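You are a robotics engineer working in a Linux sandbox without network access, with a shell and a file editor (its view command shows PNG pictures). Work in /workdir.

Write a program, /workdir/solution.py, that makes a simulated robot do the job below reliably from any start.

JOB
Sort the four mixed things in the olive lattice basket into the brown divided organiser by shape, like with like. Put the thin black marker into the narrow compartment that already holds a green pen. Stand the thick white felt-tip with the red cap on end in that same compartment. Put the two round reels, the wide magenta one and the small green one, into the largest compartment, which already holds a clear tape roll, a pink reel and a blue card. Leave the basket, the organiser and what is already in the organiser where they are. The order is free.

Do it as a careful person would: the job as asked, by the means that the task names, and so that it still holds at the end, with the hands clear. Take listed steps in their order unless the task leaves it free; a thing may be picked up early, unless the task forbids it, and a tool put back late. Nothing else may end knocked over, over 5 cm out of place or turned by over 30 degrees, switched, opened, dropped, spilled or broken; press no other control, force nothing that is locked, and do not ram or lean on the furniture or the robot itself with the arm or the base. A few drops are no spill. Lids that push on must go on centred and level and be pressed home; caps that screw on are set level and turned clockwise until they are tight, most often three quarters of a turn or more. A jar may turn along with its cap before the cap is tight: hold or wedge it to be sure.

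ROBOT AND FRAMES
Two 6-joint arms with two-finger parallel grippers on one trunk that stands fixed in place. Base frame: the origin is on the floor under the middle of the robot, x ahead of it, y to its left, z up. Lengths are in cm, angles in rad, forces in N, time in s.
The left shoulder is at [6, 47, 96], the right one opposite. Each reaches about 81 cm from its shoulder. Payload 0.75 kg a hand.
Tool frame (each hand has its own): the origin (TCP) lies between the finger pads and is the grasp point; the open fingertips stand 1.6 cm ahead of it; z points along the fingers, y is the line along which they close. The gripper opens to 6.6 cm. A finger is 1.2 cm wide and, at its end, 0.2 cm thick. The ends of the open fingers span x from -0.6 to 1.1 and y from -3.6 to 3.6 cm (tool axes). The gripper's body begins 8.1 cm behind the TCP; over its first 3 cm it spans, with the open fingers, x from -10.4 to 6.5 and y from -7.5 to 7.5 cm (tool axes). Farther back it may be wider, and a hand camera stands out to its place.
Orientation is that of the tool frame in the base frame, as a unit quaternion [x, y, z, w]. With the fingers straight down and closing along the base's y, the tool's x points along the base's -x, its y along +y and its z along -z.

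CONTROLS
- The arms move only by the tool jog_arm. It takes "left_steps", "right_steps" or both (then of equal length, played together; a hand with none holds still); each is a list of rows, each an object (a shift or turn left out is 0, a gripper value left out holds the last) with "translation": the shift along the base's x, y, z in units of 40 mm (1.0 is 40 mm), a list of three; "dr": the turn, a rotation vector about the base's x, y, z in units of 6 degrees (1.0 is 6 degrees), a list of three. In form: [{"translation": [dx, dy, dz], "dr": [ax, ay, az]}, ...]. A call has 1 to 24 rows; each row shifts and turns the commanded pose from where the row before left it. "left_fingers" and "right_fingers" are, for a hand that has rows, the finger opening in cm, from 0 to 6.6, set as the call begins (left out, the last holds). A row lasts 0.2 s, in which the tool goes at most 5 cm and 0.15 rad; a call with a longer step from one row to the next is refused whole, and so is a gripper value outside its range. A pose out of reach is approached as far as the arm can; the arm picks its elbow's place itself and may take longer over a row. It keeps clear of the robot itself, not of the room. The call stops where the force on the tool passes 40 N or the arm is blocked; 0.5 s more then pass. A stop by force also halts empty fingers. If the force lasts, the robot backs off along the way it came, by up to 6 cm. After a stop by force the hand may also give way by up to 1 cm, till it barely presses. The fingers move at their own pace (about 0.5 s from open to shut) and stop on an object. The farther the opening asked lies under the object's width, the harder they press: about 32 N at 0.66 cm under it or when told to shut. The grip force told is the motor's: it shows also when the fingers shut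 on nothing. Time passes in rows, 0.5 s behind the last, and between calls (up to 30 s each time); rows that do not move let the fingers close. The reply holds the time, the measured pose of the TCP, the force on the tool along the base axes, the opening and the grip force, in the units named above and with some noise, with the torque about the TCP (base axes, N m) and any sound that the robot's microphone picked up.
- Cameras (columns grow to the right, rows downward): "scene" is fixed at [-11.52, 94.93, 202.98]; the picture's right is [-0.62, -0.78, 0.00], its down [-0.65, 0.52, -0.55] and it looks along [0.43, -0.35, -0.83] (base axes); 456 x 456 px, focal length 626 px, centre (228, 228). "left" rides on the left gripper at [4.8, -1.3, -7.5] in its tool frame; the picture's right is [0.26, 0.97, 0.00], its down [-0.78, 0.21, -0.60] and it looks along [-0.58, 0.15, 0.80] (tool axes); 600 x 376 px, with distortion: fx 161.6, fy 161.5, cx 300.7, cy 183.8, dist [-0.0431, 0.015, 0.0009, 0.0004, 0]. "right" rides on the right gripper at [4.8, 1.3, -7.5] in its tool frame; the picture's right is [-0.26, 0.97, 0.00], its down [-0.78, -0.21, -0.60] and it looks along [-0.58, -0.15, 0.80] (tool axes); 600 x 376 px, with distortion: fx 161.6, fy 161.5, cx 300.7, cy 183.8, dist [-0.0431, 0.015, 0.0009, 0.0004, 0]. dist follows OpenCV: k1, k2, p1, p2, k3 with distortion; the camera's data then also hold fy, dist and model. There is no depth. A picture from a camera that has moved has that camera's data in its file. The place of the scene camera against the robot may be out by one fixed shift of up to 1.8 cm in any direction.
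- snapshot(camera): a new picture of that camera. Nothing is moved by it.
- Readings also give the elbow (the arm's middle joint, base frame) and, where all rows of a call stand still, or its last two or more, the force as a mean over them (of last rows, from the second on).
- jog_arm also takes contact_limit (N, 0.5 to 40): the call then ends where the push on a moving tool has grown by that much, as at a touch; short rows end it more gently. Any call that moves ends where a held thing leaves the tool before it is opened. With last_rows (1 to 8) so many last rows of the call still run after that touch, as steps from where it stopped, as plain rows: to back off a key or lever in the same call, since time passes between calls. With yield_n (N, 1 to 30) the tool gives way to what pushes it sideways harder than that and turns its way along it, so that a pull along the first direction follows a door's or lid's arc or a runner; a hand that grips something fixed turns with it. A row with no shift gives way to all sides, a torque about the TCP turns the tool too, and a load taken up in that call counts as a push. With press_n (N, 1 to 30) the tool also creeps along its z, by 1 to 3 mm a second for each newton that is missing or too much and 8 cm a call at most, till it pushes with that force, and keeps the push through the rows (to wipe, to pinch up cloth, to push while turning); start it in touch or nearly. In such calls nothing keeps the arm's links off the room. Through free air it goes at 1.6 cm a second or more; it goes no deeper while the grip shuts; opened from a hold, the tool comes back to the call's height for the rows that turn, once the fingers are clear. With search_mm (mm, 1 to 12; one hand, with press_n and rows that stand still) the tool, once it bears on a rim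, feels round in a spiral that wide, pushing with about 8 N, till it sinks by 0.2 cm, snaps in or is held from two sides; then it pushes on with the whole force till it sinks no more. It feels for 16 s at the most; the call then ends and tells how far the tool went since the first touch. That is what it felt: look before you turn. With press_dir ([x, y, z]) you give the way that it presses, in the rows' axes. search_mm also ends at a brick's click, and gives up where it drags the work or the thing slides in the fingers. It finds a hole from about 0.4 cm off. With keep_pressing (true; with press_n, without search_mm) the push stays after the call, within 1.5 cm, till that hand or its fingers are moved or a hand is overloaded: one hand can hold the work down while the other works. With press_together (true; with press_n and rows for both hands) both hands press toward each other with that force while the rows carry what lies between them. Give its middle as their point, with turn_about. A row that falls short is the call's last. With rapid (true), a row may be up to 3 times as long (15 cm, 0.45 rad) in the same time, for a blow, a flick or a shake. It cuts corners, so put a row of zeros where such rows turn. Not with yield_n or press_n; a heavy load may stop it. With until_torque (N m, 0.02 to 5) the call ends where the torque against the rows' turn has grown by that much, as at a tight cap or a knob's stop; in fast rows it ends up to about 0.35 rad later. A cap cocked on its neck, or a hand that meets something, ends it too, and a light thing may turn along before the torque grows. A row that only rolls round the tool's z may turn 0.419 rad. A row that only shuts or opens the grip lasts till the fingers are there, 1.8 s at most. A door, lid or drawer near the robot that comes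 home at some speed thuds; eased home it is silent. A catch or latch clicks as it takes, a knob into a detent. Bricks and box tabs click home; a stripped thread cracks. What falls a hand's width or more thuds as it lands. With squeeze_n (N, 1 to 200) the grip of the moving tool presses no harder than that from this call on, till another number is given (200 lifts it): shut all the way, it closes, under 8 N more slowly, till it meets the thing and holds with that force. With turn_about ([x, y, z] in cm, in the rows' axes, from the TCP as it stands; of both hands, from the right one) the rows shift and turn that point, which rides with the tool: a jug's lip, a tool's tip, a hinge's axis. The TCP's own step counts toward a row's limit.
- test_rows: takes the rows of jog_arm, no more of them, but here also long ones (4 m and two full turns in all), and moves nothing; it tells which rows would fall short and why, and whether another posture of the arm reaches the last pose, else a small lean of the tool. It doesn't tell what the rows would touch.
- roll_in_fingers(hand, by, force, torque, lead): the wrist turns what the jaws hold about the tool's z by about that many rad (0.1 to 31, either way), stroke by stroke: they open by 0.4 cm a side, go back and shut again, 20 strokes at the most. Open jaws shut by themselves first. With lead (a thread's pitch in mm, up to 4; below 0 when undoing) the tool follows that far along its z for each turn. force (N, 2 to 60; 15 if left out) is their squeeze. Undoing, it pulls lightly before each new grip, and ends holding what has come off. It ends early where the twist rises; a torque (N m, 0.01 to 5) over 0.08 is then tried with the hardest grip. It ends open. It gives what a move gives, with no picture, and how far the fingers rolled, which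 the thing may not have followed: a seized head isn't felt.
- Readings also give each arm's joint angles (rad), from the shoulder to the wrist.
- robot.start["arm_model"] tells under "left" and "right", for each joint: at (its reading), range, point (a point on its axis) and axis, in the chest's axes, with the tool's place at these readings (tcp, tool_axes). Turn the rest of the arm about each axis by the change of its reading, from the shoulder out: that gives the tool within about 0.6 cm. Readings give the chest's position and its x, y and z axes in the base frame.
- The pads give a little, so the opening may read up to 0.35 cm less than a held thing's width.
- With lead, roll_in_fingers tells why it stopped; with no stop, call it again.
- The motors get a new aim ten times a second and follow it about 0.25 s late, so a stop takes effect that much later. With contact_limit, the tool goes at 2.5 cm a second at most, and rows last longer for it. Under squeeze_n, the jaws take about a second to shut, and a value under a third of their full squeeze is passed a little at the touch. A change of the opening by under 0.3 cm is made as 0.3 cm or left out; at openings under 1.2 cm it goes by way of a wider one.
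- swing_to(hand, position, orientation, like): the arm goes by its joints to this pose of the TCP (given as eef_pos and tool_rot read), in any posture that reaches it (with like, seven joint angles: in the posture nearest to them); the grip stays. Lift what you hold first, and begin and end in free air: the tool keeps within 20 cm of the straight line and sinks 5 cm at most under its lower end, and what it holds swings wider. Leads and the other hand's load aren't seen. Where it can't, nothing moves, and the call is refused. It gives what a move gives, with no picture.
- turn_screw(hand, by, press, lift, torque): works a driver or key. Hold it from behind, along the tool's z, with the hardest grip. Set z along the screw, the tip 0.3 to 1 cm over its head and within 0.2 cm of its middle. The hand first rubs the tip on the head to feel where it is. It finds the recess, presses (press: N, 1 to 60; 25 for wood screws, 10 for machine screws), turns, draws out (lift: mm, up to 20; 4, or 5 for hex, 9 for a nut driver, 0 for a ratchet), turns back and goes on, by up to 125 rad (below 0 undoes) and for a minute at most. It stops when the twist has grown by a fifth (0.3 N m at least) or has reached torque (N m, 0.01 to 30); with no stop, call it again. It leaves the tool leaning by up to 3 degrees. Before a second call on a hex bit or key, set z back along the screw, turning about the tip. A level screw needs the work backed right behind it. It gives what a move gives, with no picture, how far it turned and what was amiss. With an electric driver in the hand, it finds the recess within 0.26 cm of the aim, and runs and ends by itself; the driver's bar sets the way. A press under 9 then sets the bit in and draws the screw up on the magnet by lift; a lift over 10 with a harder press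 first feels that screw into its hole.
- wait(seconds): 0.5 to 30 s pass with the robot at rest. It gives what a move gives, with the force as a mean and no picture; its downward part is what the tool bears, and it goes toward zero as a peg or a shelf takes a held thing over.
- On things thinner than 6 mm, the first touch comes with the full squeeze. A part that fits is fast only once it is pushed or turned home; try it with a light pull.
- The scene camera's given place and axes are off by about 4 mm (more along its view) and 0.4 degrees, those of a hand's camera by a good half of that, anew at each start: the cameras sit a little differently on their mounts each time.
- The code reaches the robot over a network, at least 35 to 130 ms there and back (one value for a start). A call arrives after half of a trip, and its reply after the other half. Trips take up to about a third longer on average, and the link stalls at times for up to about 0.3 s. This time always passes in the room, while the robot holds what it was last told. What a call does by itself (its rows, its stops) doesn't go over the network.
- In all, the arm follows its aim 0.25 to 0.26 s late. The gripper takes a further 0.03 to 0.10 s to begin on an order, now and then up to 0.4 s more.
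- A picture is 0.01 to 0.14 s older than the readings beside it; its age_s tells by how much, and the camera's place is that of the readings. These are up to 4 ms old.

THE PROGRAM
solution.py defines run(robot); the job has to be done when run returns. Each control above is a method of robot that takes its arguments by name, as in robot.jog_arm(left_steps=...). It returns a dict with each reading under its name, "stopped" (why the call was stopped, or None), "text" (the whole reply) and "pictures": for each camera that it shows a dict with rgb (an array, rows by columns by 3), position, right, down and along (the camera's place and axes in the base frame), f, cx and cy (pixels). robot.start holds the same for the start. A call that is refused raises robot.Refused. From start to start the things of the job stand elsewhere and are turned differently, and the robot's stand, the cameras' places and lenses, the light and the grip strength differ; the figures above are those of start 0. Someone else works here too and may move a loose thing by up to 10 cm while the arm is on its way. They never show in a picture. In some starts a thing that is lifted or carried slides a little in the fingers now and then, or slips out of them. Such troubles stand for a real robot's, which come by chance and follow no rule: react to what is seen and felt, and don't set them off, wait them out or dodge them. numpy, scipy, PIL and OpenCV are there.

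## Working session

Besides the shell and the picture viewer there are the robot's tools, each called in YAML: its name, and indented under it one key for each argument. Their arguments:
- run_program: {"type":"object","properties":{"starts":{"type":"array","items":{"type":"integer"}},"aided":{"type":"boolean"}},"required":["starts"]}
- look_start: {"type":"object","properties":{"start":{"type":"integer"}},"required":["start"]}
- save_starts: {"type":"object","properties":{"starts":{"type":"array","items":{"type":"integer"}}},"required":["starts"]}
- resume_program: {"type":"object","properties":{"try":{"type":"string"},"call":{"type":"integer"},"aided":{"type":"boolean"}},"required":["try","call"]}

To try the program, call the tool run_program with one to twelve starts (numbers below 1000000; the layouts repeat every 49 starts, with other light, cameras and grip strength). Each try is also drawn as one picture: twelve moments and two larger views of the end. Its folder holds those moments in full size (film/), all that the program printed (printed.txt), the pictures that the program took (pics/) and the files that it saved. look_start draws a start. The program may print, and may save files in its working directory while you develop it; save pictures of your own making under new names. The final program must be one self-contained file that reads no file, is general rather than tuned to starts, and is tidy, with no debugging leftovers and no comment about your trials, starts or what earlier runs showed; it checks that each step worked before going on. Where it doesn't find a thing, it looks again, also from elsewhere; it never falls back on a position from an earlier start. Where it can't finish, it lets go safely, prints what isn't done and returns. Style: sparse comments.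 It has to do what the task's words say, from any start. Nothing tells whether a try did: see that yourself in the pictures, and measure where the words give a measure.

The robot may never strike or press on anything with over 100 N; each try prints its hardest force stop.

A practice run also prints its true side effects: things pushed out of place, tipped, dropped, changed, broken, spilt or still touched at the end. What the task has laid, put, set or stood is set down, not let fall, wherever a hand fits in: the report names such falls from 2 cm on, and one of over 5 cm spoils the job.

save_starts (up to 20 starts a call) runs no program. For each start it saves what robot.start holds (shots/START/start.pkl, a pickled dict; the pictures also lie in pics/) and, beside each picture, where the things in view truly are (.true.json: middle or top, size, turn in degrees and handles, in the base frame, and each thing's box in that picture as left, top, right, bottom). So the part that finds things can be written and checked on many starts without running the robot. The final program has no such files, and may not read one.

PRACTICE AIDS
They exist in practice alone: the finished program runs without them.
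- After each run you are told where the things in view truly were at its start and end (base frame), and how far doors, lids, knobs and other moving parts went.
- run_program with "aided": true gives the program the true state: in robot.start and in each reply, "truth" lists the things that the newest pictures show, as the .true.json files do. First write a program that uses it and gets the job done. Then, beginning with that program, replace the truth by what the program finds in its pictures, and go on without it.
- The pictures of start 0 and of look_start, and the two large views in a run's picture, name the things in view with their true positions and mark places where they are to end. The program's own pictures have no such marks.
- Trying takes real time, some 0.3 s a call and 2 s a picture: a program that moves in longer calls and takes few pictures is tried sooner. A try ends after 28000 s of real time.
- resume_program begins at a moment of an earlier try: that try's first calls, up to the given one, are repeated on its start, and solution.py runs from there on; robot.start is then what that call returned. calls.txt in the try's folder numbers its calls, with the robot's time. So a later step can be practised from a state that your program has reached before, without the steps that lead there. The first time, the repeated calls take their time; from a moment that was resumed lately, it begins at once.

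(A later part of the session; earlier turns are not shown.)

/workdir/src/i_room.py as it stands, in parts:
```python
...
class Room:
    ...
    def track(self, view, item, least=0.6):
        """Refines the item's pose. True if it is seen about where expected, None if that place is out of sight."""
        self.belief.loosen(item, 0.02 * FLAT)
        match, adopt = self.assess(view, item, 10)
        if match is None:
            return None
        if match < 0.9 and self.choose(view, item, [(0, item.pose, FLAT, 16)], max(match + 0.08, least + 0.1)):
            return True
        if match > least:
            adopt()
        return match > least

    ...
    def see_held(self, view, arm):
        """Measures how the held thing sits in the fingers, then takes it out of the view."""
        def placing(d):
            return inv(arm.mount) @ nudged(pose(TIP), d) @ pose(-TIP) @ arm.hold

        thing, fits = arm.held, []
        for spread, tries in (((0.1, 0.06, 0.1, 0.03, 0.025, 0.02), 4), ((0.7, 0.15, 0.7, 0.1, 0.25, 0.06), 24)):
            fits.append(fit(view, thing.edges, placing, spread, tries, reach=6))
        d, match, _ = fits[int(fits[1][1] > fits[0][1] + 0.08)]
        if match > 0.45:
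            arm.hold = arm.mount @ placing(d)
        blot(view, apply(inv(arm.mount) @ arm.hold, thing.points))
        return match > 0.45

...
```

```bash
cd /workdir && cat src/k_job.py dev/debug.py dev/s.py dev/m.py dev/ed.py dev/exp.py dev/build.py
```

```text
# ---------------------------------------------------------------- the job

SCAN = [(45, 47), (45, -47), (40, 15), (40, -15), (35, 75), (35, -75), (60, 35), (60, -35), (58, 65), (58, -65)]


def apart(a, b):
    return np.linalg.norm(gap(a, b) * (1, 1, 1, 5, 5, 5))


class Job:
    def __init__(self, robot):
        self.room = Room(robot)
        self.placed = set()
        self.last_place = {}

    # -- getting about

    def park(self, *arms):
        for arm in arms:
            if apart(arm.tool(), arm.home) > 8:
                arm.sync()
                arm.follow(route(self.room, arm, arm.home))

    def travel(self, arm, goal):
        self.park(*[other for other in self.room.arms if other is not arm])
        arm.sync()
        arm.follow(route(self.room, arm, goal))

    def overlook(self, p, turn=0.0):
        """A picture from above the point."""
        options = []
        for arm, lean in itertools.product(self.room.arms, np.arange(0, 1.1, 0.1)):
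            out = unit(np.r_[p[:2] - arm.shoulder[:2], 0])
            z = out * np.sin(lean) - UP * np.cos(lean)
            tool = pose(np.r_[p[:2] - 20 * z[:2], TABLE + 19], axes(rot(turn * UP) @ -out, z))
            options.append((strain(arm, [tool]) + lean + 0.003 * apart(arm.tool(), tool), arm, tool))
        cost, arm, tool = min(options, key=first)
        if np.isinf(cost):
            return None
        self.travel(arm, tool)
        if arm.width < 6 and not arm.held:
            arm.fingers(6.6)
        return self.room.view(arm)

    # -- finding

    def container_views(self):
        room = self.room
        self.park(*room.arms)
        yield room.view(room.scene)
        for spot in SCAN:
            yield self.overlook(np.array(spot))
            yield room.view(room.scene)

    def find_container(self, box):
        room = self.room
        for view in self.container_views():
            if view and room.find_container(view, box):
                above = self.overlook(box.pose[:3, 3])
                if above and (room.track(above, box, 0.7) or room.find_container(above, box)):
                    return
        raise Trouble(f"the {box.name} is not to be found")

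    def survey(self, p, turn=0.0):
        """A picture from above the point, with the containers near it checked."""
        view = self.overlook(p, turn)
        for box in (self.room.organiser, self.room.basket):
            if view and np.linalg.norm(box.pose[:2, 3] - p[:2]) < 16 and self.room.track(view, box) is False:
                self.find_container(box)
                view = self.overlook(p, turn)
        return view

    def places_to_search(self, thing):
        room = self.room
        near = self.last_place.get(thing, room.basket.pose[:3, 3])
        yield from (near, room.basket.pose[:3, 3], room.organiser.pose[:3, 3])
        self.park(*room.arms)
        for _, xy, _ in room.spots(room.view(room.scene), thing, near, 30)[:2]:
            yield xy
        for a in np.arange(5) * 0.4 * np.pi:
            yield near + 17 * heading(a)

    def find(self, thing):
        room, thing.pose = self.room, None
        for least, turn in ((0.8, 0.0), (0.68, 1.3)):
            for place in self.places_to_search(thing):
                view = self.survey(place, turn)
                if view and room.find_thing(view, thing, place, least):
                    return self.update(view, place)
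        raise Trouble(f"the {thing.name} is not to be found")

    def update(self, view, place):
        """Checks on the loose things round the place."""
        room = self.room
        for thing in room.things:
            if thing in self.placed or thing is view.owner.held:
                continue
            if thing.pose is not None and np.linalg.norm(thing.pose[:2, 3] - place[:2]) < 14:
                if room.track(view, thing, 0.7) is False:
                    thing.pose = None
            if thing.pose is None:
                room.find_thing(view, thing, place, 0.85)
            if thing.pose is not None:
                self.last_place[thing] = thing.pose[:3, 3]

    # -- handling

    def take(self, arm, thing, grip):
        room = self.room
        self.travel(arm, shifted(grip.tool, HOVER * UP))
        arm.fingers(grip.opening)
        for lift in (HOVER, 3.0):
            arm.reach(shifted(grip.tool, lift * UP), tolerance=0.4, tries=2)
            view, before = room.view(arm), thing.pose
            if room.track(view, thing, 0.55) is False or np.linalg.norm(gap(before, thing.pose)[:3]) > 1.5:
                raise Trouble(f"the {thing.name} has been moved")
            if lift == HOVER:
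                for other in room.lying(thing, *self.placed):
                    if other.gap(thing.pose[:3, 3]) < 6 and other is not room.organiser:
                        if room.track(view, other, 0.45) is False:
                            raise Trouble(f"the {other.name} has been moved")
            grip = min(thing.grips(), key=lambda g: apart(g.tool, grip.tool) + abs(g.opening - grip.opening))
            if standing_risk(room, grip.tool, grip.opening) > TOO_RISKY:
                raise Trouble(f"the way to the {thing.name} is not free")
        arm.reach(shifted(grip.tool, 1.4 * UP), tolerance=0.15)
        short = arm.reach(grip.tool, tries=3)
        if np.linalg.norm(short) > 0.55:
            raise Trouble(f"the fingers did not get down round the {thing.name}")
        arm.fingers(0)
        if not -0.6 < arm.width - grip.width < 0.5:
            arm.fingers(grip.opening)
            raise Trouble(f"the fingers missed the {thing.name}")
        out = thing.pose[:3, 2] * np.sign(thing.pose[2, 2]) if room.stowed(thing) and isinstance(thing, Pen) else UP
        arm.held = thing
        arm.hold = shifted(inv(grip.tool) @ thing.pose, short @ grip.tool[:3, :3] * (1, 0, 1))
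        arm.reach(shifted(grip.tool, HOVER * out), tolerance=1, tries=1)
        room.view(arm)

    def let_go(self, arm):
        thing, arm.held = arm.held, None
        thing.pose = arm.tool() @ arm.hold
        self.last_place[thing] = thing.pose[:3, 3]
        self.room.belief.loosen(thing, 0.5 * FLAT)
        arm.fingers(arm.width + 0.15 + thing.release)

    def lay_down(self, arm, lowering):
        """Lays the held thing where it can be taken afresh."""
        room, thing = self.room, arm.held
        tool = best_layby(room, lowering, arm, arm.hold, arm.width)[1]
        if tool is None:
            tool = flat_pose(*room.basket.pose[:2, 3], 0, TABLE + 0.6) @ thing.level(arm.hold) @ inv(arm.hold)
            tool = min((pose(tool[:3, 3], rot(a * UP) @ tool[:3, :3]) for a in np.arange(12) * np.pi / 6),
                       key=lambda t: reach_cost(arm, t) + standing_risk(room, t, arm.width))
        self.travel(arm, shifted(tool, 4 * UP))
        view = room.view(arm)
        room.track(view, room.basket if room.basket.covers(tool[:3, 3]) else room.organiser)
        points = np.r_[apply(arm.hold, thing.points), finger_points(round(arm.width, 1))]
        tool = shifted(tool, (room.floor_at(tool[:3, 3]) + 0.1 - apply(tool, points)[:, 2].min()) * UP)
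        arm.reach(shifted(tool, 1.4 * UP), tolerance=0.2)
        arm.reach(tool, tolerance=0.15, tries=2)
        self.let_go(arm)
        arm.reach(shifted(tool, 5 * UP), tolerance=1, tries=1)

    def descend(self, arm, lowering, way):
        """Lowers the held thing along the way and lets go. If anything is amiss it backs out and returns False."""
        room, thing, planned = self.room, arm.held, arm.hold

        def go(level, **how):
            return arm.reach(lowering.tool(way.turn, way.places[level], arm.hold), thing.lead(arm.hold), **how)

        def look():
            seen = room.track(room.view(arm), room.organiser)
            return seen is not False and np.abs(apply(arm.hold, thing.ends) - apply(planned, thing.ends)).max() < 0.6

        last = len(way.places) - 1
        levels = sorted({0, min(5, last), last, *range(7, last, 2)})
        if not look():
            return False
        for i, level in enumerate(levels):
            good = np.linalg.norm(go(level, tolerance=0.15)) < 0.45
            if good and level in (5, 9, 13):
                good = look() and np.linalg.norm(go(level, tolerance=0.15)) < 0.45
            if not good:
                for back in levels[:i][::-1]:
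                    go(back, tolerance=0.3, tries=2)
                return False
        tools = [lowering.tool(way.turn, way.places[level], arm.hold) for level in levels[-2::-1]]
        self.let_go(arm)
        self.placed.add(thing)
        for tool in [arm.tool() @ pose(-4.5 * UP)] if isinstance(thing, Pen) else tools:
            arm.reach(tool, tolerance=0.35, tries=2)
        return True

    def stow(self, arm, lowering):
        room = self.room
        for _ in range(4):
            way = lowering.plan(arm, arm.hold, arm.width + 0.15)
            if way.cost > TOO_RISKY or not arm.hold_seen:
                break
            self.travel(arm, lowering.tool(way.turn, way.places[0], arm.hold))
            if self.descend(arm, lowering, way):
                return
            if room.track(room.view(arm), room.organiser) is False:
                self.find_container(room.organiser)
        self.lay_down(arm, lowering)

    # -- the whole

    def check(self):
        """Looks into the organiser and takes whatever is not in its place off the list."""
        room = self.room
        view = self.survey(apply(room.organiser.pose, (-5, 0, 0)))
        for thing in [thing for thing in room.things if thing in self.placed]:
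            released = thing.pose
            if isinstance(thing, Marker):
                # It does not show in the dark slot, so it is looked for round the organiser instead.
                if not room.find_thing(view, thing, released[:3, 3], 0.9) or room.organiser.covers(thing.pose[:3, 3]):
                    thing.pose = released
            elif not room.find_settled(view, thing) and not room.find_thing(view, thing, released[:3, 3], 0.7):
                thing.pose = None
            if not self.in_place(thing):
                self.placed.discard(thing)

    def in_place(self, thing):
        return self.room.stowed(thing) and (not isinstance(thing, FeltTip) or abs(thing.pose[2, 2]) > 0.85)

    def sort_one(self, thing):
        room = self.room
        if thing.pose is not None:
            self.update(self.survey(thing.pose[:3, 3]), thing.pose[:3, 3])
        if thing.pose is None:
            self.find(thing)
        if self.in_place(thing):
            self.placed.add(thing)
            return
        lowering = Lowering(room, thing)
        cost, arm, grip = best_grip(room, thing, lowering)
        if cost > 8:
            easiest, giver, handy = best_grip(room, thing)
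            if giver and easiest + best_layby(room, lowering, giver, inv(handy.tool) @ thing.pose, handy.width)[0] < cost - 2:
                self.take(giver, thing, handy)
                return self.lay_down(giver, lowering)
        if arm is None:
            raise Trouble(f"there is no safe grip on the {thing.name}")
        self.take(arm, thing, grip)
        self.stow(arm, lowering)
        if thing in self.placed:
            self.check()

    def recover(self):
        """Gets both hands empty and clear."""
        for arm in self.room.arms:
            thing = arm.held
            if thing and arm.width < 0.4:
                arm.held, thing.pose = None, None
                self.last_place[thing] = apply(arm.tool(), TIP)
            if arm.tool()[2, 3] < TABLE + 12:
                arm.rise(6)
            if arm.held:
                self.lay_down(arm, Lowering(self.room, thing))

    def attempt(self, step, *arguments):
        try:
            step(*arguments)
            return True
        except Trouble as trouble:
            print(f"Note: {trouble}.")
            return False

    def begin(self):
        room = self.room
        view = room.view(room.scene)
        found = [room.find_container(view, box) for box in (room.organiser, room.basket)]
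        room.map_table(view)
        for box, seen in zip((room.organiser, room.basket), found):
            above = self.overlook(box.pose[:3, 3]) if seen else None
            if not (above and room.track(above, box, 0.7)):
                box.pose = None
                self.find_container(box)
        room.map_table(view)

    def sort(self):
        room = self.room
        if self.attempt(self.begin):
            for rounds, thing in itertools.product((4, 3), room.things):
                for _ in range(rounds):
                    if thing not in self.placed and not self.attempt(self.sort_one, thing):
                        self.attempt(self.recover) or self.attempt(self.recover)
        for arm in room.arms:
            if arm.held:
                self.attempt(self.let_go, arm)
            self.attempt(self.park, arm)


def run(robot):
    job = Job(robot)
    job.sort()
    for thing in job.room.things:
        if thing not in job.placed:
            print(f"Not done: the {thing.name} is not in its place.")


# ================================================================ debug only
import time as _time, os as _os, traceback as _tb
np.set_printoptions(precision=2, suppress=True, linewidth=170)
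_D = {"n": 0, "im": None, "view": None, "truth": {}, "clock": 0, "calls": 0, "log": open("debug.txt", "w")}
_NAMES = {'magenta reel': 'magenta ribbon reel', 'green reel': 'green thread reel', 'white felt-tip': 'marker pen', 'black marker': 'black marker'}
def _say(*a):
    print("%5.0f c%d" % (_D["clock"], _D["calls"]), *a, file=_D["log"], flush=True)
_print = print
def print(*a, **k):
    if not k: _say("PRINT", *a)
    _print(*a, **k)
def _flush():
    if _D["im"] is not None:
        cv2.imwrite("v%03d.jpg" % _D["n"], _D["im"], [cv2.IMWRITE_JPEG_QUALITY, 88])
def _draw(view, item, X, col):
    if view is not _D["view"]: return
    E = item.edges(inv(X)[:3, 3])
    if not len(E.p): return
    uv, n, s = edge_profiles(view, E, X, np.array([-.7, 0, .7]))
    for q, k in zip(uv, s.max(1)):
        if abs(q).max() < 1000:
            c = (col if k > .04 else (0, 0, 255)) if sample(view.free, q[None])[0] > .9 else (255, 128, 0)
            cv2.circle(_D["im"], tuple(np.int32(((q + .5) * 2 - .5) * 8)), 6, c, -1, shift=3)
def _wrap(cls, name, after):
    f = getattr(cls, name)
    def g(*a, **k):
        t = _time.process_time()
        try: r = f(*a, **k)
        except Trouble as e:
            _say(name, "TROUBLE", e); raise
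        after(r, _time.process_time() - t, *a, **k); return r
    setattr(cls, name, g)
def _true(item):
    x = _D["truth"].get(_NAMES.get(item.name, ""))
    if x is None or "centre" not in x: return ""
    return "true %s yaw %s tilt %s" % (x["centre"], x.get("yaw"), x.get("tilt"))
def _err(item, at):
    x = _D["truth"].get(_NAMES.get(item.name, ""))
    if x is None or "centre" not in x: return ""
    out = "err %s" % (at[:3, 3] - x["centre"])
    if isinstance(item, Pen): out += " tilt %.1f/%s" % (np.degrees(np.arcsin(abs(at[2, 2]))), x.get("tilt"))
    else: out += " tilt %.1f/%s" % (np.degrees(np.arccos(min(1, abs(at[2, 2])))), x.get("tilt"))
    return out
def _view(r, dt, v, owner):
    _flush(); _D["n"] += 1; _D["view"] = v
    _D["im"] = cv2.resize(v.rgb[:, :, ::-1].astype(np.uint8), None, fx=2, fy=2, interpolation=cv2.INTER_CUBIC)
    _say("VIEW", _D["n"], owner.name, owner.tool()[:3, 3] if owner.name != "scene" else "")
_wrap(View, "attach", _view)
_M = []
_wrap(Room, "assess", lambda r, dt, *a, **k: _M.append(None if r[0] is None else round(float(r[0]), 2)))
def _tracked(name):
    def after(r, dt, room, view, item, *a, **k):
        if item.pose is not None and r: _draw(view, item, inv(view.place) @ item.pose, (0, 255, 0))
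        _say("  ", name, item.name, r, _M[:8], item.pose[:3, 3] if item.pose is not None else None, _err(item, item.pose) if item.pose is not None else "",
             "off %s" % np.degrees(view.owner.offset) if view.joints is not None else "", "%.1fs" % dt); _M.clear()
    return after
for _n in ("track", "find_thing", "find_container", "find_settled"): _wrap(Room, _n, _tracked(_n))
def _held(r, dt, room, view, arm):
    free = view.free; view.free = _D["free"]
    _draw(view, arm.held, inv(arm.mount) @ arm.hold, (0, 255, 255))
    m = edge_match(view, (lambda E: E.keep(sample(view.free, view.pixels(apply(inv(arm.mount) @ arm.hold, E.p))) > .99))(arm.held.edges(apply(inv(arm.hold), arm.mount[:3, 3]))), inv(arm.mount) @ arm.hold)
    view.free = free
    _say("   held", r, "%.2f" % m, "was", _D["hold"][:3, 3], _D["hold"][:3, 2], "now", arm.hold[:3, 3], arm.hold[:3, 2], "w %.2f" % arm.width, _err(arm.held, arm.tool() @ arm.hold))
_see = Room.see_held
def _see2(room, view, arm):
    _D["free"] = view.free.copy(); _D["hold"] = arm.hold; return _see(room, view, arm)
Room.see_held = _see2
_wrap(Room, "see_held", _held)
_follow = Arm.follow
def _follow2(arm, *a, **k):
    _D["moves"] = _D.get("moves", 0) + 1; return _follow(arm, *a, **k)
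Arm.follow = _follow2
def _reach(r, dt, arm, tool, *a, **k):
    _say("   reach z %.1f" % tool[2, 3], "left", r, "rot %.1f" % np.degrees(np.linalg.norm(gap(arm.tool(), tool)[3:])), "n", _D.get("moves"), "lag", (1000 * (arm.joints - arm.aim)).astype(int)); _D["moves"] = 0
_wrap(Arm, "reach", _reach)
_wrap(Arm, "fingers", lambda r, dt, arm, w: _say("   fingers %.2f -> %.2f" % (w, arm.width)))
_wrap(Job, "travel", lambda r, dt, job, arm, goal: (_say("TRAVEL", arm.name, goal[:3, 3], "z", goal[:3, 2], "q", arm.joints, "left", gap(arm.tool(), goal)[:3]), _D.update(moves=0)))
_wrap(Job, "take", lambda r, dt, job, arm, thing, grip: _say("TAKEN", thing.name))
_wrap(Job, "let_go", lambda r, dt, job, arm: _say("LET GO", apply(inv(job.room.organiser.pose) @ arm.tool(), TIP)))
_wrap(Job, "check", lambda r, dt, job: _say("CHECK", [(t.tint, _local(_NAMES[t.name])) for t in job.room.things if t in job.placed]))
_wrap(Job, "descend", lambda r, dt, *a: _say("DESCEND", r))
_wrap(Room, "spots", lambda r, dt, room, view, thing, *a: _M.append("c" + "/".join("%.2f" % s[0] for s in r)))
_plan = Lowering.plan
def _plan2(self, arm, hold, width, shortlist=8):
    r = _plan(self, arm, hold, width, shortlist)
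    if shortlist == 8: _say("PLAN cost %.1f" % r.cost, *(("tilt %.0f" % np.degrees(np.arccos(-r.turn[2, 2])), "z", r.turn[:, 2], r.places[[0, 5, 9, -1]].round(1).tolist()) if r.turn is not None else ()))
    return r
Lowering.plan = _plan2
_best = best_grip
def best_grip(room, thing, lowering=None, *a):
    t = _time.process_time(); r = _best(room, thing, lowering, *a)
    if not a: _say("GRIP", thing.name, "%.1f" % r[0], *((r[1].name, r[2].tool[:3, 3], "z", r[2].tool[:3, 2], r[2].opening) if r[1] else ()), "%.1fs" % (_time.process_time() - t))
    return r
_lay = best_layby
def best_layby(*a):
    t = _time.process_time(); r = _lay(*a); _say("LAYBY %.1f" % r[0], None if r[1] is None else r[1][:3, 3], "%.1fs" % (_time.process_time() - t)); return r
class _Robot:
    def __init__(self, robot): self._r = robot; self.start = robot.start; self.Refused = robot.Refused
    def __getattr__(self, name):
        f = getattr(self._r, name)
        def g(**k):
            r = f(**k); _D["calls"] += 1; _D["clock"] = r.get("clock", _D["clock"])
            if name == "snapshot": _D["truth"] = {x["name"]: x for x in r.get("truth") or []}; _watch(None)
            if r.get("stopped"): _say("STOPPED", r["stopped"])
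            extra = [l for l in r.get("text", "").split("\n") if "sound" in l.lower() or "heard" in l.lower()]
            if extra: _say("SOUND", extra)
            return r
        return g
_run = run
def run(robot):
    try: _run(_Robot(robot))
    except Exception:
        _say(_tb.format_exc()); _print(_tb.format_exc())
    finally: _flush(); _say("END")
import pickle as _pk
_ARM = ("offset", "lag", "aim", "synced", "mount", "mount_fits", "given_mount", "hold", "hold_seen", "home", "looked_from")
def _dump(job, tag):
    r = job.room
    s = {"poses": [i.pose for i in r.items], "cov": r.belief.cov, "scene": r.scene.place, "clutter": np.float16(r.clutter), "top": np.float16(r.top),
         "arms": [dict({k: getattr(a, k) for k in _ARM}, held=a.held and a.held.name) for a in r.arms], "done": [t.name for t in job.placed]}
    _pk.dump(s, open("state_c%d.pkl" % _D["calls"], "wb")); _say("STATE", tag)
def _restore(robot, s):
    st = dict(robot.start); st["pictures"] = {}
    for c in ("left", "right", "scene"): st["pictures"].update(robot.snapshot(camera=c)["pictures"])
    robot.start = st; job = Job(robot); r = job.room
    for i, p in zip(r.items, s["poses"]): i.pose = p
    r.belief.cov, r.scene.place, r.clutter = s["cov"], s["scene"], np.float64(s["clutter"]); r.top = np.float64(s.get("top", r.clutter))
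    for a, x in zip(r.arms, s["arms"]):
        a.__dict__.update(x); a.held = next((t for t in r.things if t.name == x["held"]), None)
    job.placed = {t for t in r.things if t.name in s["done"]}
    return job
def _before(name):
    f = getattr(Job, name)
    def g(job, *a, **k):
        _dump(job, name); return f(job, *a, **k)
    setattr(Job, name, g)
for _n in ("sort_one", "stow", "let_go", "check"): _before(_n)
def _local(name):
    T = _D["truth"]; o = _D.get("org"); p = T.get(name)
    if o is None or p is None: return None
    a = np.radians(o["yaw"]); c = np.array(o.get("top", o.get("centre")))
    return np.round((np.array(p["centre"]) - c) @ rot(a * UP), 2), "yaw", (p["yaw"] - o["yaw"] + 180) % 360 - 180, "tilt", p.get("tilt")
def _watch(room, *a):
    T = _D["truth"]
    _D["org"] = T.get("organiser big compartment", _D.get("org"))
    for n in ("organiser big compartment", "olive lattice basket", "green pen", "pink ribbon", "blue card sheet", "narrow tape roll"):
        if n in T:
            c = np.array(T[n].get("centre", T[n].get("top")))
            if n in _D.setdefault("was", {}) and np.abs(c - _D["was"][n]).max() > 0.15: _say("   MOVED", n, c - _D["was"][n]); _D["was"][n] = c
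            _D["was"].setdefault(n, c)
import sys,glob,re
for d in sorted(glob.glob('/workdir/runs/%s*'%sys.argv[1])):
    try: L=open(d+'/debug.txt').read().split('\n')
    except FileNotFoundError: print(d,'no log'); continue
    print('==',d.split('/')[-1])
    checks=[l for l in L if ' CHECK' in l]; last=None
    for l in L:
        if re.search('PRINT|STOPPED|SOUND|MOVED|DESCEND False|LAYBY|held False|Error|File "|END$',l) and 'DESCEND True' not in l or (checks and l is checks[-1]):
            print(re.sub(r'array\(|\)|\'|  +',' ',l)[:260].replace('  ',' '))
import sys,cv2,numpy as np,glob
d=glob.glob('/workdir/runs/%s*'%sys.argv[1])[0]
ims=[cv2.imread('%s/v%03d.jpg'%(d,int(n))) for n in sys.argv[2:]]
ims=[cv2.resize(i,(752,752)) if i.shape[0]==i.shape[1] else i[:,224:976] for i in ims]
for i,n in zip(ims,sys.argv[2:]): cv2.putText(i,n,(5,25),0,.9,(255,255,255),2)
cols=2 if len(ims)<=4 else 3
while len(ims)%cols: ims.append(ims[0]*0)
im=np.vstack([np.hstack(ims[i:i+cols]) for i in range(0,len(ims),cols)])
if im.shape[1]>1600: im=cv2.resize(im,None,fx=1600/im.shape[1],fy=1600/im.shape[1],interpolation=cv2.INTER_AREA)
cv2.imwrite('/tmp/a.png',im)
def sub(p,a,b):
    s=open(p).read(); assert s.count(a)==1,(p,a,s.count(a)); open(p,'w').write(s.replace(a,b))
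def between(p,a,b,new):
    s=open(p).read(); i=s.index(a); j=s.index(b,i) if b else len(s); open(p,'w').write(s[:i]+new+s[j:])
A,B,C,D,K,F,G,H,R,P,J=['/workdir/src/'+n+'.py' for n in 'a_base b_shapes c_view d_items e_kin f_belief g_search h_arm i_room j_plan k_job'.split()]
# exp.py RUN CALL script.py : solution.py that restores the state of RUN at CALL and runs experiment(job)
import glob,sys,base64,zlib
s=''.join(open(f).read() for f in sorted(glob.glob('/workdir/src/*.py')))+open('/workdir/dev/debug.py').read()
st=open(glob.glob('/workdir/runs/%s*/state_c%s.pkl'%tuple(sys.argv[1:3]))[0],'rb').read()
s+='\nimport base64,zlib\n_STATE=%r\n'%base64.b64encode(zlib.compress(st))+open(sys.argv[3]).read()
s+='\ndef _run(robot):\n    experiment(_restore(robot,_pk.loads(zlib.decompress(base64.b64decode(_STATE)))))\n'
open('/workdir/solution.py','w').write(s);compile(s,'s','exec')
import glob,sys
s=''.join(open(f).read() for f in sorted(glob.glob('/workdir/src/*.py')))
if 'debug' in sys.argv: s+=open('/workdir/dev/debug.py').read()
open('/workdir/solution.py','w').write(s)
compile(s,'solution.py','exec');print(len(s.split('\n')),'lines')
```

```bash
cd /workdir && python dev/s.py 012 | cut -c1-220
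```

```text
== 012_start10
 148 c82 PRINT Note: the fingers missed the green reel.
 183 c98 PRINT Note: the fingers missed the green reel.
 219 c115 PRINT Note: the fingers missed the green reel.
 253 c130 PRINT Note: the fingers missed the green reel.
 290 c150 MOVED olive lattice basket [0.4 0.2 0. ]
 376 c197 MOVED olive lattice basket [0.6 0.6 0. ]
 435 c236 CHECK [( magenta , ( [-1.72, -0.67, 0.8 ] , yaw , 59.0, tilt , 0 , ( red , ( [-11.31, -3.16, 6.7 ] , yaw , -113.0, tilt , 100 , ( black , ( [-10.16, -0.37, 3.6 ] , yaw , -52.0, tilt , 58 ]
 467 c251 PRINT Note: the fingers missed the green reel.
 503 c268 PRINT Note: the fingers missed the green reel.
 540 c285 PRINT Note: the fingers missed the green reel.
 549 c288 PRINT Not done: the green reel is not in its place.
 549 c288 END
== 012_start2
 21 c10 LAYBY 4.9 [33.1 2.68 78.45] 12.3s
 54 c20 LAYBY 3.9 [33.06 4.74 78.43] 2.1s
 176 c98 CHECK [( magenta , ( [-1.47, -0.7 , 0.8 ] , yaw , 167.0, tilt , 0 ]
 249 c144 STOPPED stopped in row 5 (left hand : the force on the tool passed its limit at 40 N (the readings are from after the stop ; the commanded pose is now the measured one
 249 c144 PRINT Note: the arm was stopped (stopped in row 5 (left hand : the force on the tool passed its limit at 40 N (the readings are from after the stop ; the commanded pose is now the measured one .
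 252 c145 LAYBY 5.1 [42.95 10.77 78.83] 1.9s
 339 c199 DESCEND False
 348 c203 DESCEND False
 350 c205 STOPPED stopped in row 4 (left hand : the force on the tool passed its limit at 40 N (the readings are from after the stop ; the commanded pose is now the measured one
 350 c205 PRINT Note: the arm was stopped (stopped in row 4 (left hand : the force on the tool passed its limit at 40 N (the readings are from after the stop ; the commanded pose is now the measured one .
 350 c205 LAYBY 5.7 [43.03 10.93 79.18] 1.7s
 403 c231 PRINT Note: the fingers missed the green reel.
 427 c244 PRINT Note: the fingers missed the green reel.
 435 c248 LAYBY 24.8 [41.9 15.76 78.35] 2.8s
 435 c248 PRINT Note: there is no safe grip on the white felt-tip.
 440 c250 LAYBY 24.7 [41.9 15.76 78.35] 2.9s
 440 c250 PRINT Note: there is no safe grip on the white felt-tip.
 445 c252 LAYBY 25.2 [41.9 15.76 78.35] 2.9s
 445 c252 PRINT Note: there is no safe grip on the white felt-tip.
 450 c254 LAYBY 25.2 [41.9 15.76 78.35] 3.0s
 450 c254 PRINT Note: there is no safe grip on the white felt-tip.
 455 c256 LAYBY 1.4 [34.76 3.81 77.9 ] 12.0s
 491 c271 MOVED olive lattice basket [ 0.8 -0.1 0. ]
 491 c271 LAYBY 1.3 [34.6 3.87 77.96] 9.7s
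 578 c317 DESCEND False
 593 c322 DESCEND False
 609 c327 DESCEND False
 612 c330 DESCEND False
 612 c331 LAYBY 2.7 [37.24 3.69 79.28] 1.6s
 664 c356 MOVED narrow tape roll [ 0. -0.3 0. ]
 673 c359 MOVED green pen [ 0. -0.4 0. ]
 673 c359 MOVED pink ribbon [ 0. -0.3 0. ]
 673 c359 MOVED blue card sheet [-0.3 0.4 0. ]
 673 c359 DESCEND False
 690 c364 DESCEND False
 706 c369 DESCEND False
 706 c370 LAYBY 2.2 [31.73 4.31 76.86] 4.5s
 733 c380 LAYBY 0.9 [35.92 3. 78.09] 3.0s
 758 c392 PRINT Note: the fingers missed the black marker.
 767 c396 MOVED narrow tape roll [-0.8 1.1 0. ]
 774 c399 MOVED organiser big compartment [-0.8 0.6 0. ]
 789 c410 PRINT Note: the fingers missed the green reel.
 821 c428 PRINT Note: the fingers missed the green reel.
 847 c443 PRINT Note: the fingers missed the green reel.
 855 c447 LAYBY 50.0 None 6.5s
 855 c447 PRINT Note: there is no safe grip on the white felt-tip.
 864 c449 LAYBY 50.0 None 6.5s
 864 c449 PRINT Note: there is no safe grip on the white felt-tip.
 872 c451 LAYBY 50.0 None 6.5s
 872 c451 PRINT Note: there is no safe grip on the white felt-tip.
 883 c453 LAYBY 0.9 [35.92 3. 78.09] 3.0s
 909 c466 PRINT Note: the fingers missed the black marker.
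 946 c487 PRINT Note: the fingers missed the black marker.
 964 c506 PRINT Note: the fingers did not get down round the black marker.
 964 c506 PRINT Note: a pose is out of the arm s range.
 964 c506 PRINT Note: a pose is out of the arm s range.
 965 c507 PRINT Not done: the green reel is not in its place.
 965 c507 PRINT Not done: the white felt-tip is not in its place.
 965 c507 PRINT Not done: the black marker is not in its place.
 965 c507 END
== 012_start23
 25 c9 LAYBY 8.4 [63.08 38.82 78.45] 1.0s
 132 c74 PRINT Note: the fingers missed the green reel.
 163 c90 PRINT Note: the fingers missed the green reel.
 192 c105 PRINT Note: the fingers missed the green reel.
 222 c120 PRINT Note: the fingers missed the green reel.
 260 c141 MOVED olive lattice basket [0.6 0.4 0. ]
 311 c173 MOVED pink ribbon [-0.2 0.1 0. ]
 338 c188 MOVED olive lattice basket [0.1 0.2 0. ]
 357 c199 DESCEND False
 369 c209 DESCEND False
 372 c212 DESCEND False
 375 c215 DESCEND False
 375 c216 LAYBY 2.0 [56.23 52.02 78.29] 0.3s
 404 c230 MOVED olive lattice basket [1. 0. 0.]
 433 c246 DESCEND False
 436 c249 DESCEND False
 440 c252 DESCEND False
 444 c255 DESCEND False
 444 c256 LAYBY 2.5 [59.43 54.1 78.92] 1.0s
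 474 c268 MOVED olive lattice basket [-0.3 -0.5 0. ]
 504 c286 MOVED olive lattice basket [-0.4 0.6 0. ]
 540 c309 DESCEND False
 575 c338 DESCEND False
 578 c341 DESCEND False
 603 c360 DESCEND False
 603 c361 LAYBY 2.1 [58.41 52.04 78.5 ] 0.6s
 639 c377 MOVED olive lattice basket [-0.1 -0.3 0. ]
 663 c390 MOVED olive lattice basket [-0.3 -0.6 0. ]
 684 c400 DESCEND False
 711 c422 DESCEND False
 730 c437 DESCEND False
 733 c440 DESCEND False
 733 c441 LAYBY 2.0 [58.41 55.03 78.11] 0.5s
 946 c568 CHECK [( magenta , ( [-1.21, -0.58, 0.8 ] , yaw , -88.0, tilt , 0 , ( green , ( [0.21, 2.38, 2.5 ] , yaw , -89.0, tilt , 22 , ( red , ( [-11.41, -3.4 , 6.7 ] , yaw , -107.0, tilt , 89 , ( black , ( [-9.93, -0.3
 957 c570 END
== 012_start7
 237 c111 PRINT Note: the fingers did not get down round the green reel.
 249 c116 MOVED olive lattice basket [0.5 0.9 0. ]
 275 c127 PRINT Note: the fingers did not get down round the green reel.
 286 c132 MOVED olive lattice basket [0.3 0. 0. ]
 318 c146 PRINT Note: the fingers did not get down round the green reel.
 330 c151 MOVED olive lattice basket [0.5 0.1 0. ]
 359 c165 PRINT Note: the fingers did not get down round the green reel.
 488 c245 MOVED olive lattice basket [ 0.8 -0.8 0. ]
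 548 c290 DESCEND False
 592 c325 MOVED organiser big compartment [-0.4 -0.3 0. ]
 592 c325 MOVED green pen [-0.8 0.3 -0.2]
 592 c325 MOVED pink ribbon [-0.4 -0.2 0. ]
 592 c325 MOVED blue card sheet [-0.1 0.7 0. ]
 592 c325 MOVED narrow tape roll [-0.2 -0.2 0. ]
 592 c325 CHECK [( red , ( [-11.45, -3.23, 6.7 ] , yaw , -113.0, tilt , 82 , ( black , ( [-10.03, -0.67, 3.2 ] , yaw , -82.0, tilt , 47 ]
 595 c327 PRINT Note: there is no safe grip on the magenta reel.
 597 c329 PRINT Note: there is no safe grip on the magenta reel.
 599 c331 PRINT Note: there is no safe grip on the magenta reel.
 638 c346 PRINT Note: the fingers did not get down round the green reel.
 650 c351 MOVED olive lattice basket [0.2 0. 0. ]
 686 c366 PRINT Note: the fingers did not get down round the green reel.
 698 c371 MOVED olive lattice basket [0.3 0. 0. ]
 731 c386 PRINT Note: the fingers did not get down round the green reel.
 742 c389 PRINT Not done: the magenta reel is not in its place.
 742 c389 PRINT Not done: the green reel is not in its place.
 742 c389 END
```

```bash
cd /workdir && sed -i 's/        return match > least$/        return bool(match > least)/; s/        return match > 0.45$/        return bool(match > 0.45)/' src/i_room.py && grep -n "bool(" src/i_room.py; awk '$1>=95 && $1<=165' runs/012_start23/debug.txt | cut -c1-230 | grep -v "reach z"
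```

```text
68:        return bool(match > least)
153:        return bool(match > 0.45)
  103 c58 DESCEND True
  103 c58 STATE check
  105 c59 TRAVEL left [63.97 26.1  95.  ] z [ 0.28 -0.1  -0.96] q [-0.35  0.8   0.73 -0.01  1.3  -0.1 ] left [-0.14  0.12  0.1 ]
  107 c60    fingers 6.60 -> 6.60
  107 c61 VIEW 12 left [63.97 26.01 94.95]
  107 c61    track organiser True [0.86, 0.86] [72.63 20.16 76.  ]  off [ 0.31  0.44 -0.87  0.77  1.11  5.71] 0.4s
  107 c61    find_settled magenta reel True [0.75, 0.59] [71.59 20.8  77.4 ] err [ 0.39  0.6  -0.  ] tilt 0.1/0 off [ 0.42  0.46 -0.91  0.78  1.12  5.75] 0.3s
  107 c61 CHECK [('magenta', (array([-1.22, -0.55,  0.8 ]), 'yaw', -89.0, 'tilt', 0))]
  107 c61 STATE sort_one
  112 c62 TRAVEL left [52.18 55.3  95.  ] z [ 0.  0. -1.] q [ 0.17  0.39  1.39 -0.02  1.34 -0.09] left [ 0.15 -0.04 -0.5 ]
  112 c63 VIEW 13 left [51.95 55.36 95.49]
  112 c63    track basket True [1.0] [56.76 57.14 76.01]  off [ 0.39  0.52 -0.94  0.66  0.98  5.87] 0.1s
  112 c63    track green reel True [1.0] [52.15 55.31 77.29] err [ 0.15  0.51 -0.01] tilt 0.0/0 off [ 0.38  0.52 -0.98  0.57  1.05  5.77] 0.1s
  112 c63    track white felt-tip True [0.97] [58.19 58.56 77.2 ] err [ 0.19  0.56 -0.  ] tilt 0.0/0 off [ 0.39  0.54 -0.94  0.54  1.    5.79] 0.1s
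  112 c63    track black marker True [0.99] [60.92 61.25 76.83] err [0.12 0.45 0.03] tilt 0.0/0 off [ 0.38  0.52 -0.93  0.55  1.    5.75] 0.1s
  112 c63 GRIP green reel 3.9 left [52.04 54.93 78.55] z [ 0.06  0.24 -0.97] 4.6 1.6s
  119 c64 TRAVEL left [52.04 54.93 85.55] z [ 0.06  0.24 -0.97] q [0.06 0.46 1.64 0.28 0.96 1.65] left [-0.2   0.   -0.34]
  121 c65    fingers 4.60 -> 4.60
  121 c66 VIEW 14 left [52.13 54.82 85.83]
  121 c66    track green reel False [0.04, 0.15] [52.14 55.31 77.29] err [-2.76  3.61 -0.01] tilt 0.0/0 off [ 0.38  0.52 -0.93  0.55  1.    5.75] 0.2s
  121 c66    track basket True [0.97] [56.75 57.12 76.01]  off [ 0.42  0.77 -0.99  0.62  0.83  5.79] 0.1s
  121 c66    track white felt-tip True [0.97] [58.15 58.55 77.19] err [ 0.15  0.55 -0.01] tilt 0.0/0 off [ 0.44  0.81 -1.14  0.62  0.9   6.  ] 0.1s
  123 c68 VIEW 15 left [51.93 54.83 81.53]
  123 c68    track green reel False [0.04, 0.04] [52.12 55.29 77.29] err [-2.78  3.59 -0.01] tilt 0.0/0 off [ 0.44  0.81 -1.14  0.62  0.9   6.  ] 0.2s
  131 c73    fingers 0.00 -> 0.00
  132 c74    fingers 4.60 -> 4.56
  132 c74 take TROUBLE the fingers missed the green reel
  132 c74 PRINT Note: the fingers missed the green reel.
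  135 c75 STATE sort_one
  139 c76 TRAVEL left [52.12 55.29 95.  ] z [ 0.  0. -1.] q [ 0.17  0.4   1.38 -0.01  1.35 -0.1 ] left [-0.    0.08  0.07]
  141 c77    fingers 6.60 -> 6.58
  141 c78 VIEW 16 left [52.12 55.27 95.15]
  141 c78    track basket True [1.0] [56.75 57.12 76.01]  off [ 0.44  0.78 -1.21  0.66  1.18  6.1 ] 0.1s
  141 c78    track green reel False [0.04, 0.04] [52.12 55.29 77.29] err [-3.08  3.89 -0.01] tilt 0.0/0 off [ 0.44  0.78 -1.21  0.66  1.18  6.1 ] 0.2s
  141 c78    track white felt-tip True [0.96] [58.14 58.56 77.19] err [ 0.24  0.66 -0.01] tilt 0.0/0 off [ 0.46  0.8  -1.17  0.54  1.12  6.06] 0.1s
  141 c78    track black marker True [0.97] [60.87 61.23 76.83] err [0.17 0.53 0.03] tilt 0.0/0 off [ 0.45  0.78 -1.16  0.55  1.12  6.12] 0.1s
  141 c78 GRIP green reel 4.0 left [52.01 54.91 78.55] z [ 0.06  0.24 -0.97] 4.6 1.6s
  148 c79 TRAVEL left [52.01 54.91 85.55] z [ 0.06  0.24 -0.97] q [0.06 0.46 1.66 0.28 0.96 1.64] left [0.27 0.17 0.29]
  150 c80    fingers 4.60 -> 4.57
  151 c82 VIEW 17 left [51.76 54.95 85.26]
  151 c82    track green reel False [0.04, 0.13] [52.12 55.29 77.29] err [-3.08  3.89 -0.01] tilt 0.0/0 off [ 0.45  0.78 -1.16  0.55  1.12  6.12] 0.2s
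  151 c82    track basket True [0.95] [56.75 57.1  76.01]  off [ 0.51  0.88 -1.24  0.54  0.98  6.07] 0.1s
  151 c82    track white felt-tip True [0.97] [58.13 58.55 77.19] err [ 0.23  0.65 -0.01] tilt 0.0/0 off [ 0.55  0.91 -1.4   0.5   1.07  6.32] 0.1s
  154 c84 VIEW 18 left [51.96 54.76 81.55]
  154 c84    track green reel False [0.04, 0.04] [52.11 55.29 77.29] err [-3.09  3.89 -0.01] tilt 0.0/0 off [ 0.55  0.91 -1.4   0.5   1.07  6.32] 0.2s
  161 c89    fingers 0.00 -> 0.00
  163 c90    fingers 4.60 -> 4.58
  163 c90 take TROUBLE the fingers missed the green reel
  163 c90 PRINT Note: the fingers missed the green reel.
  165 c91 STATE sort_one
```

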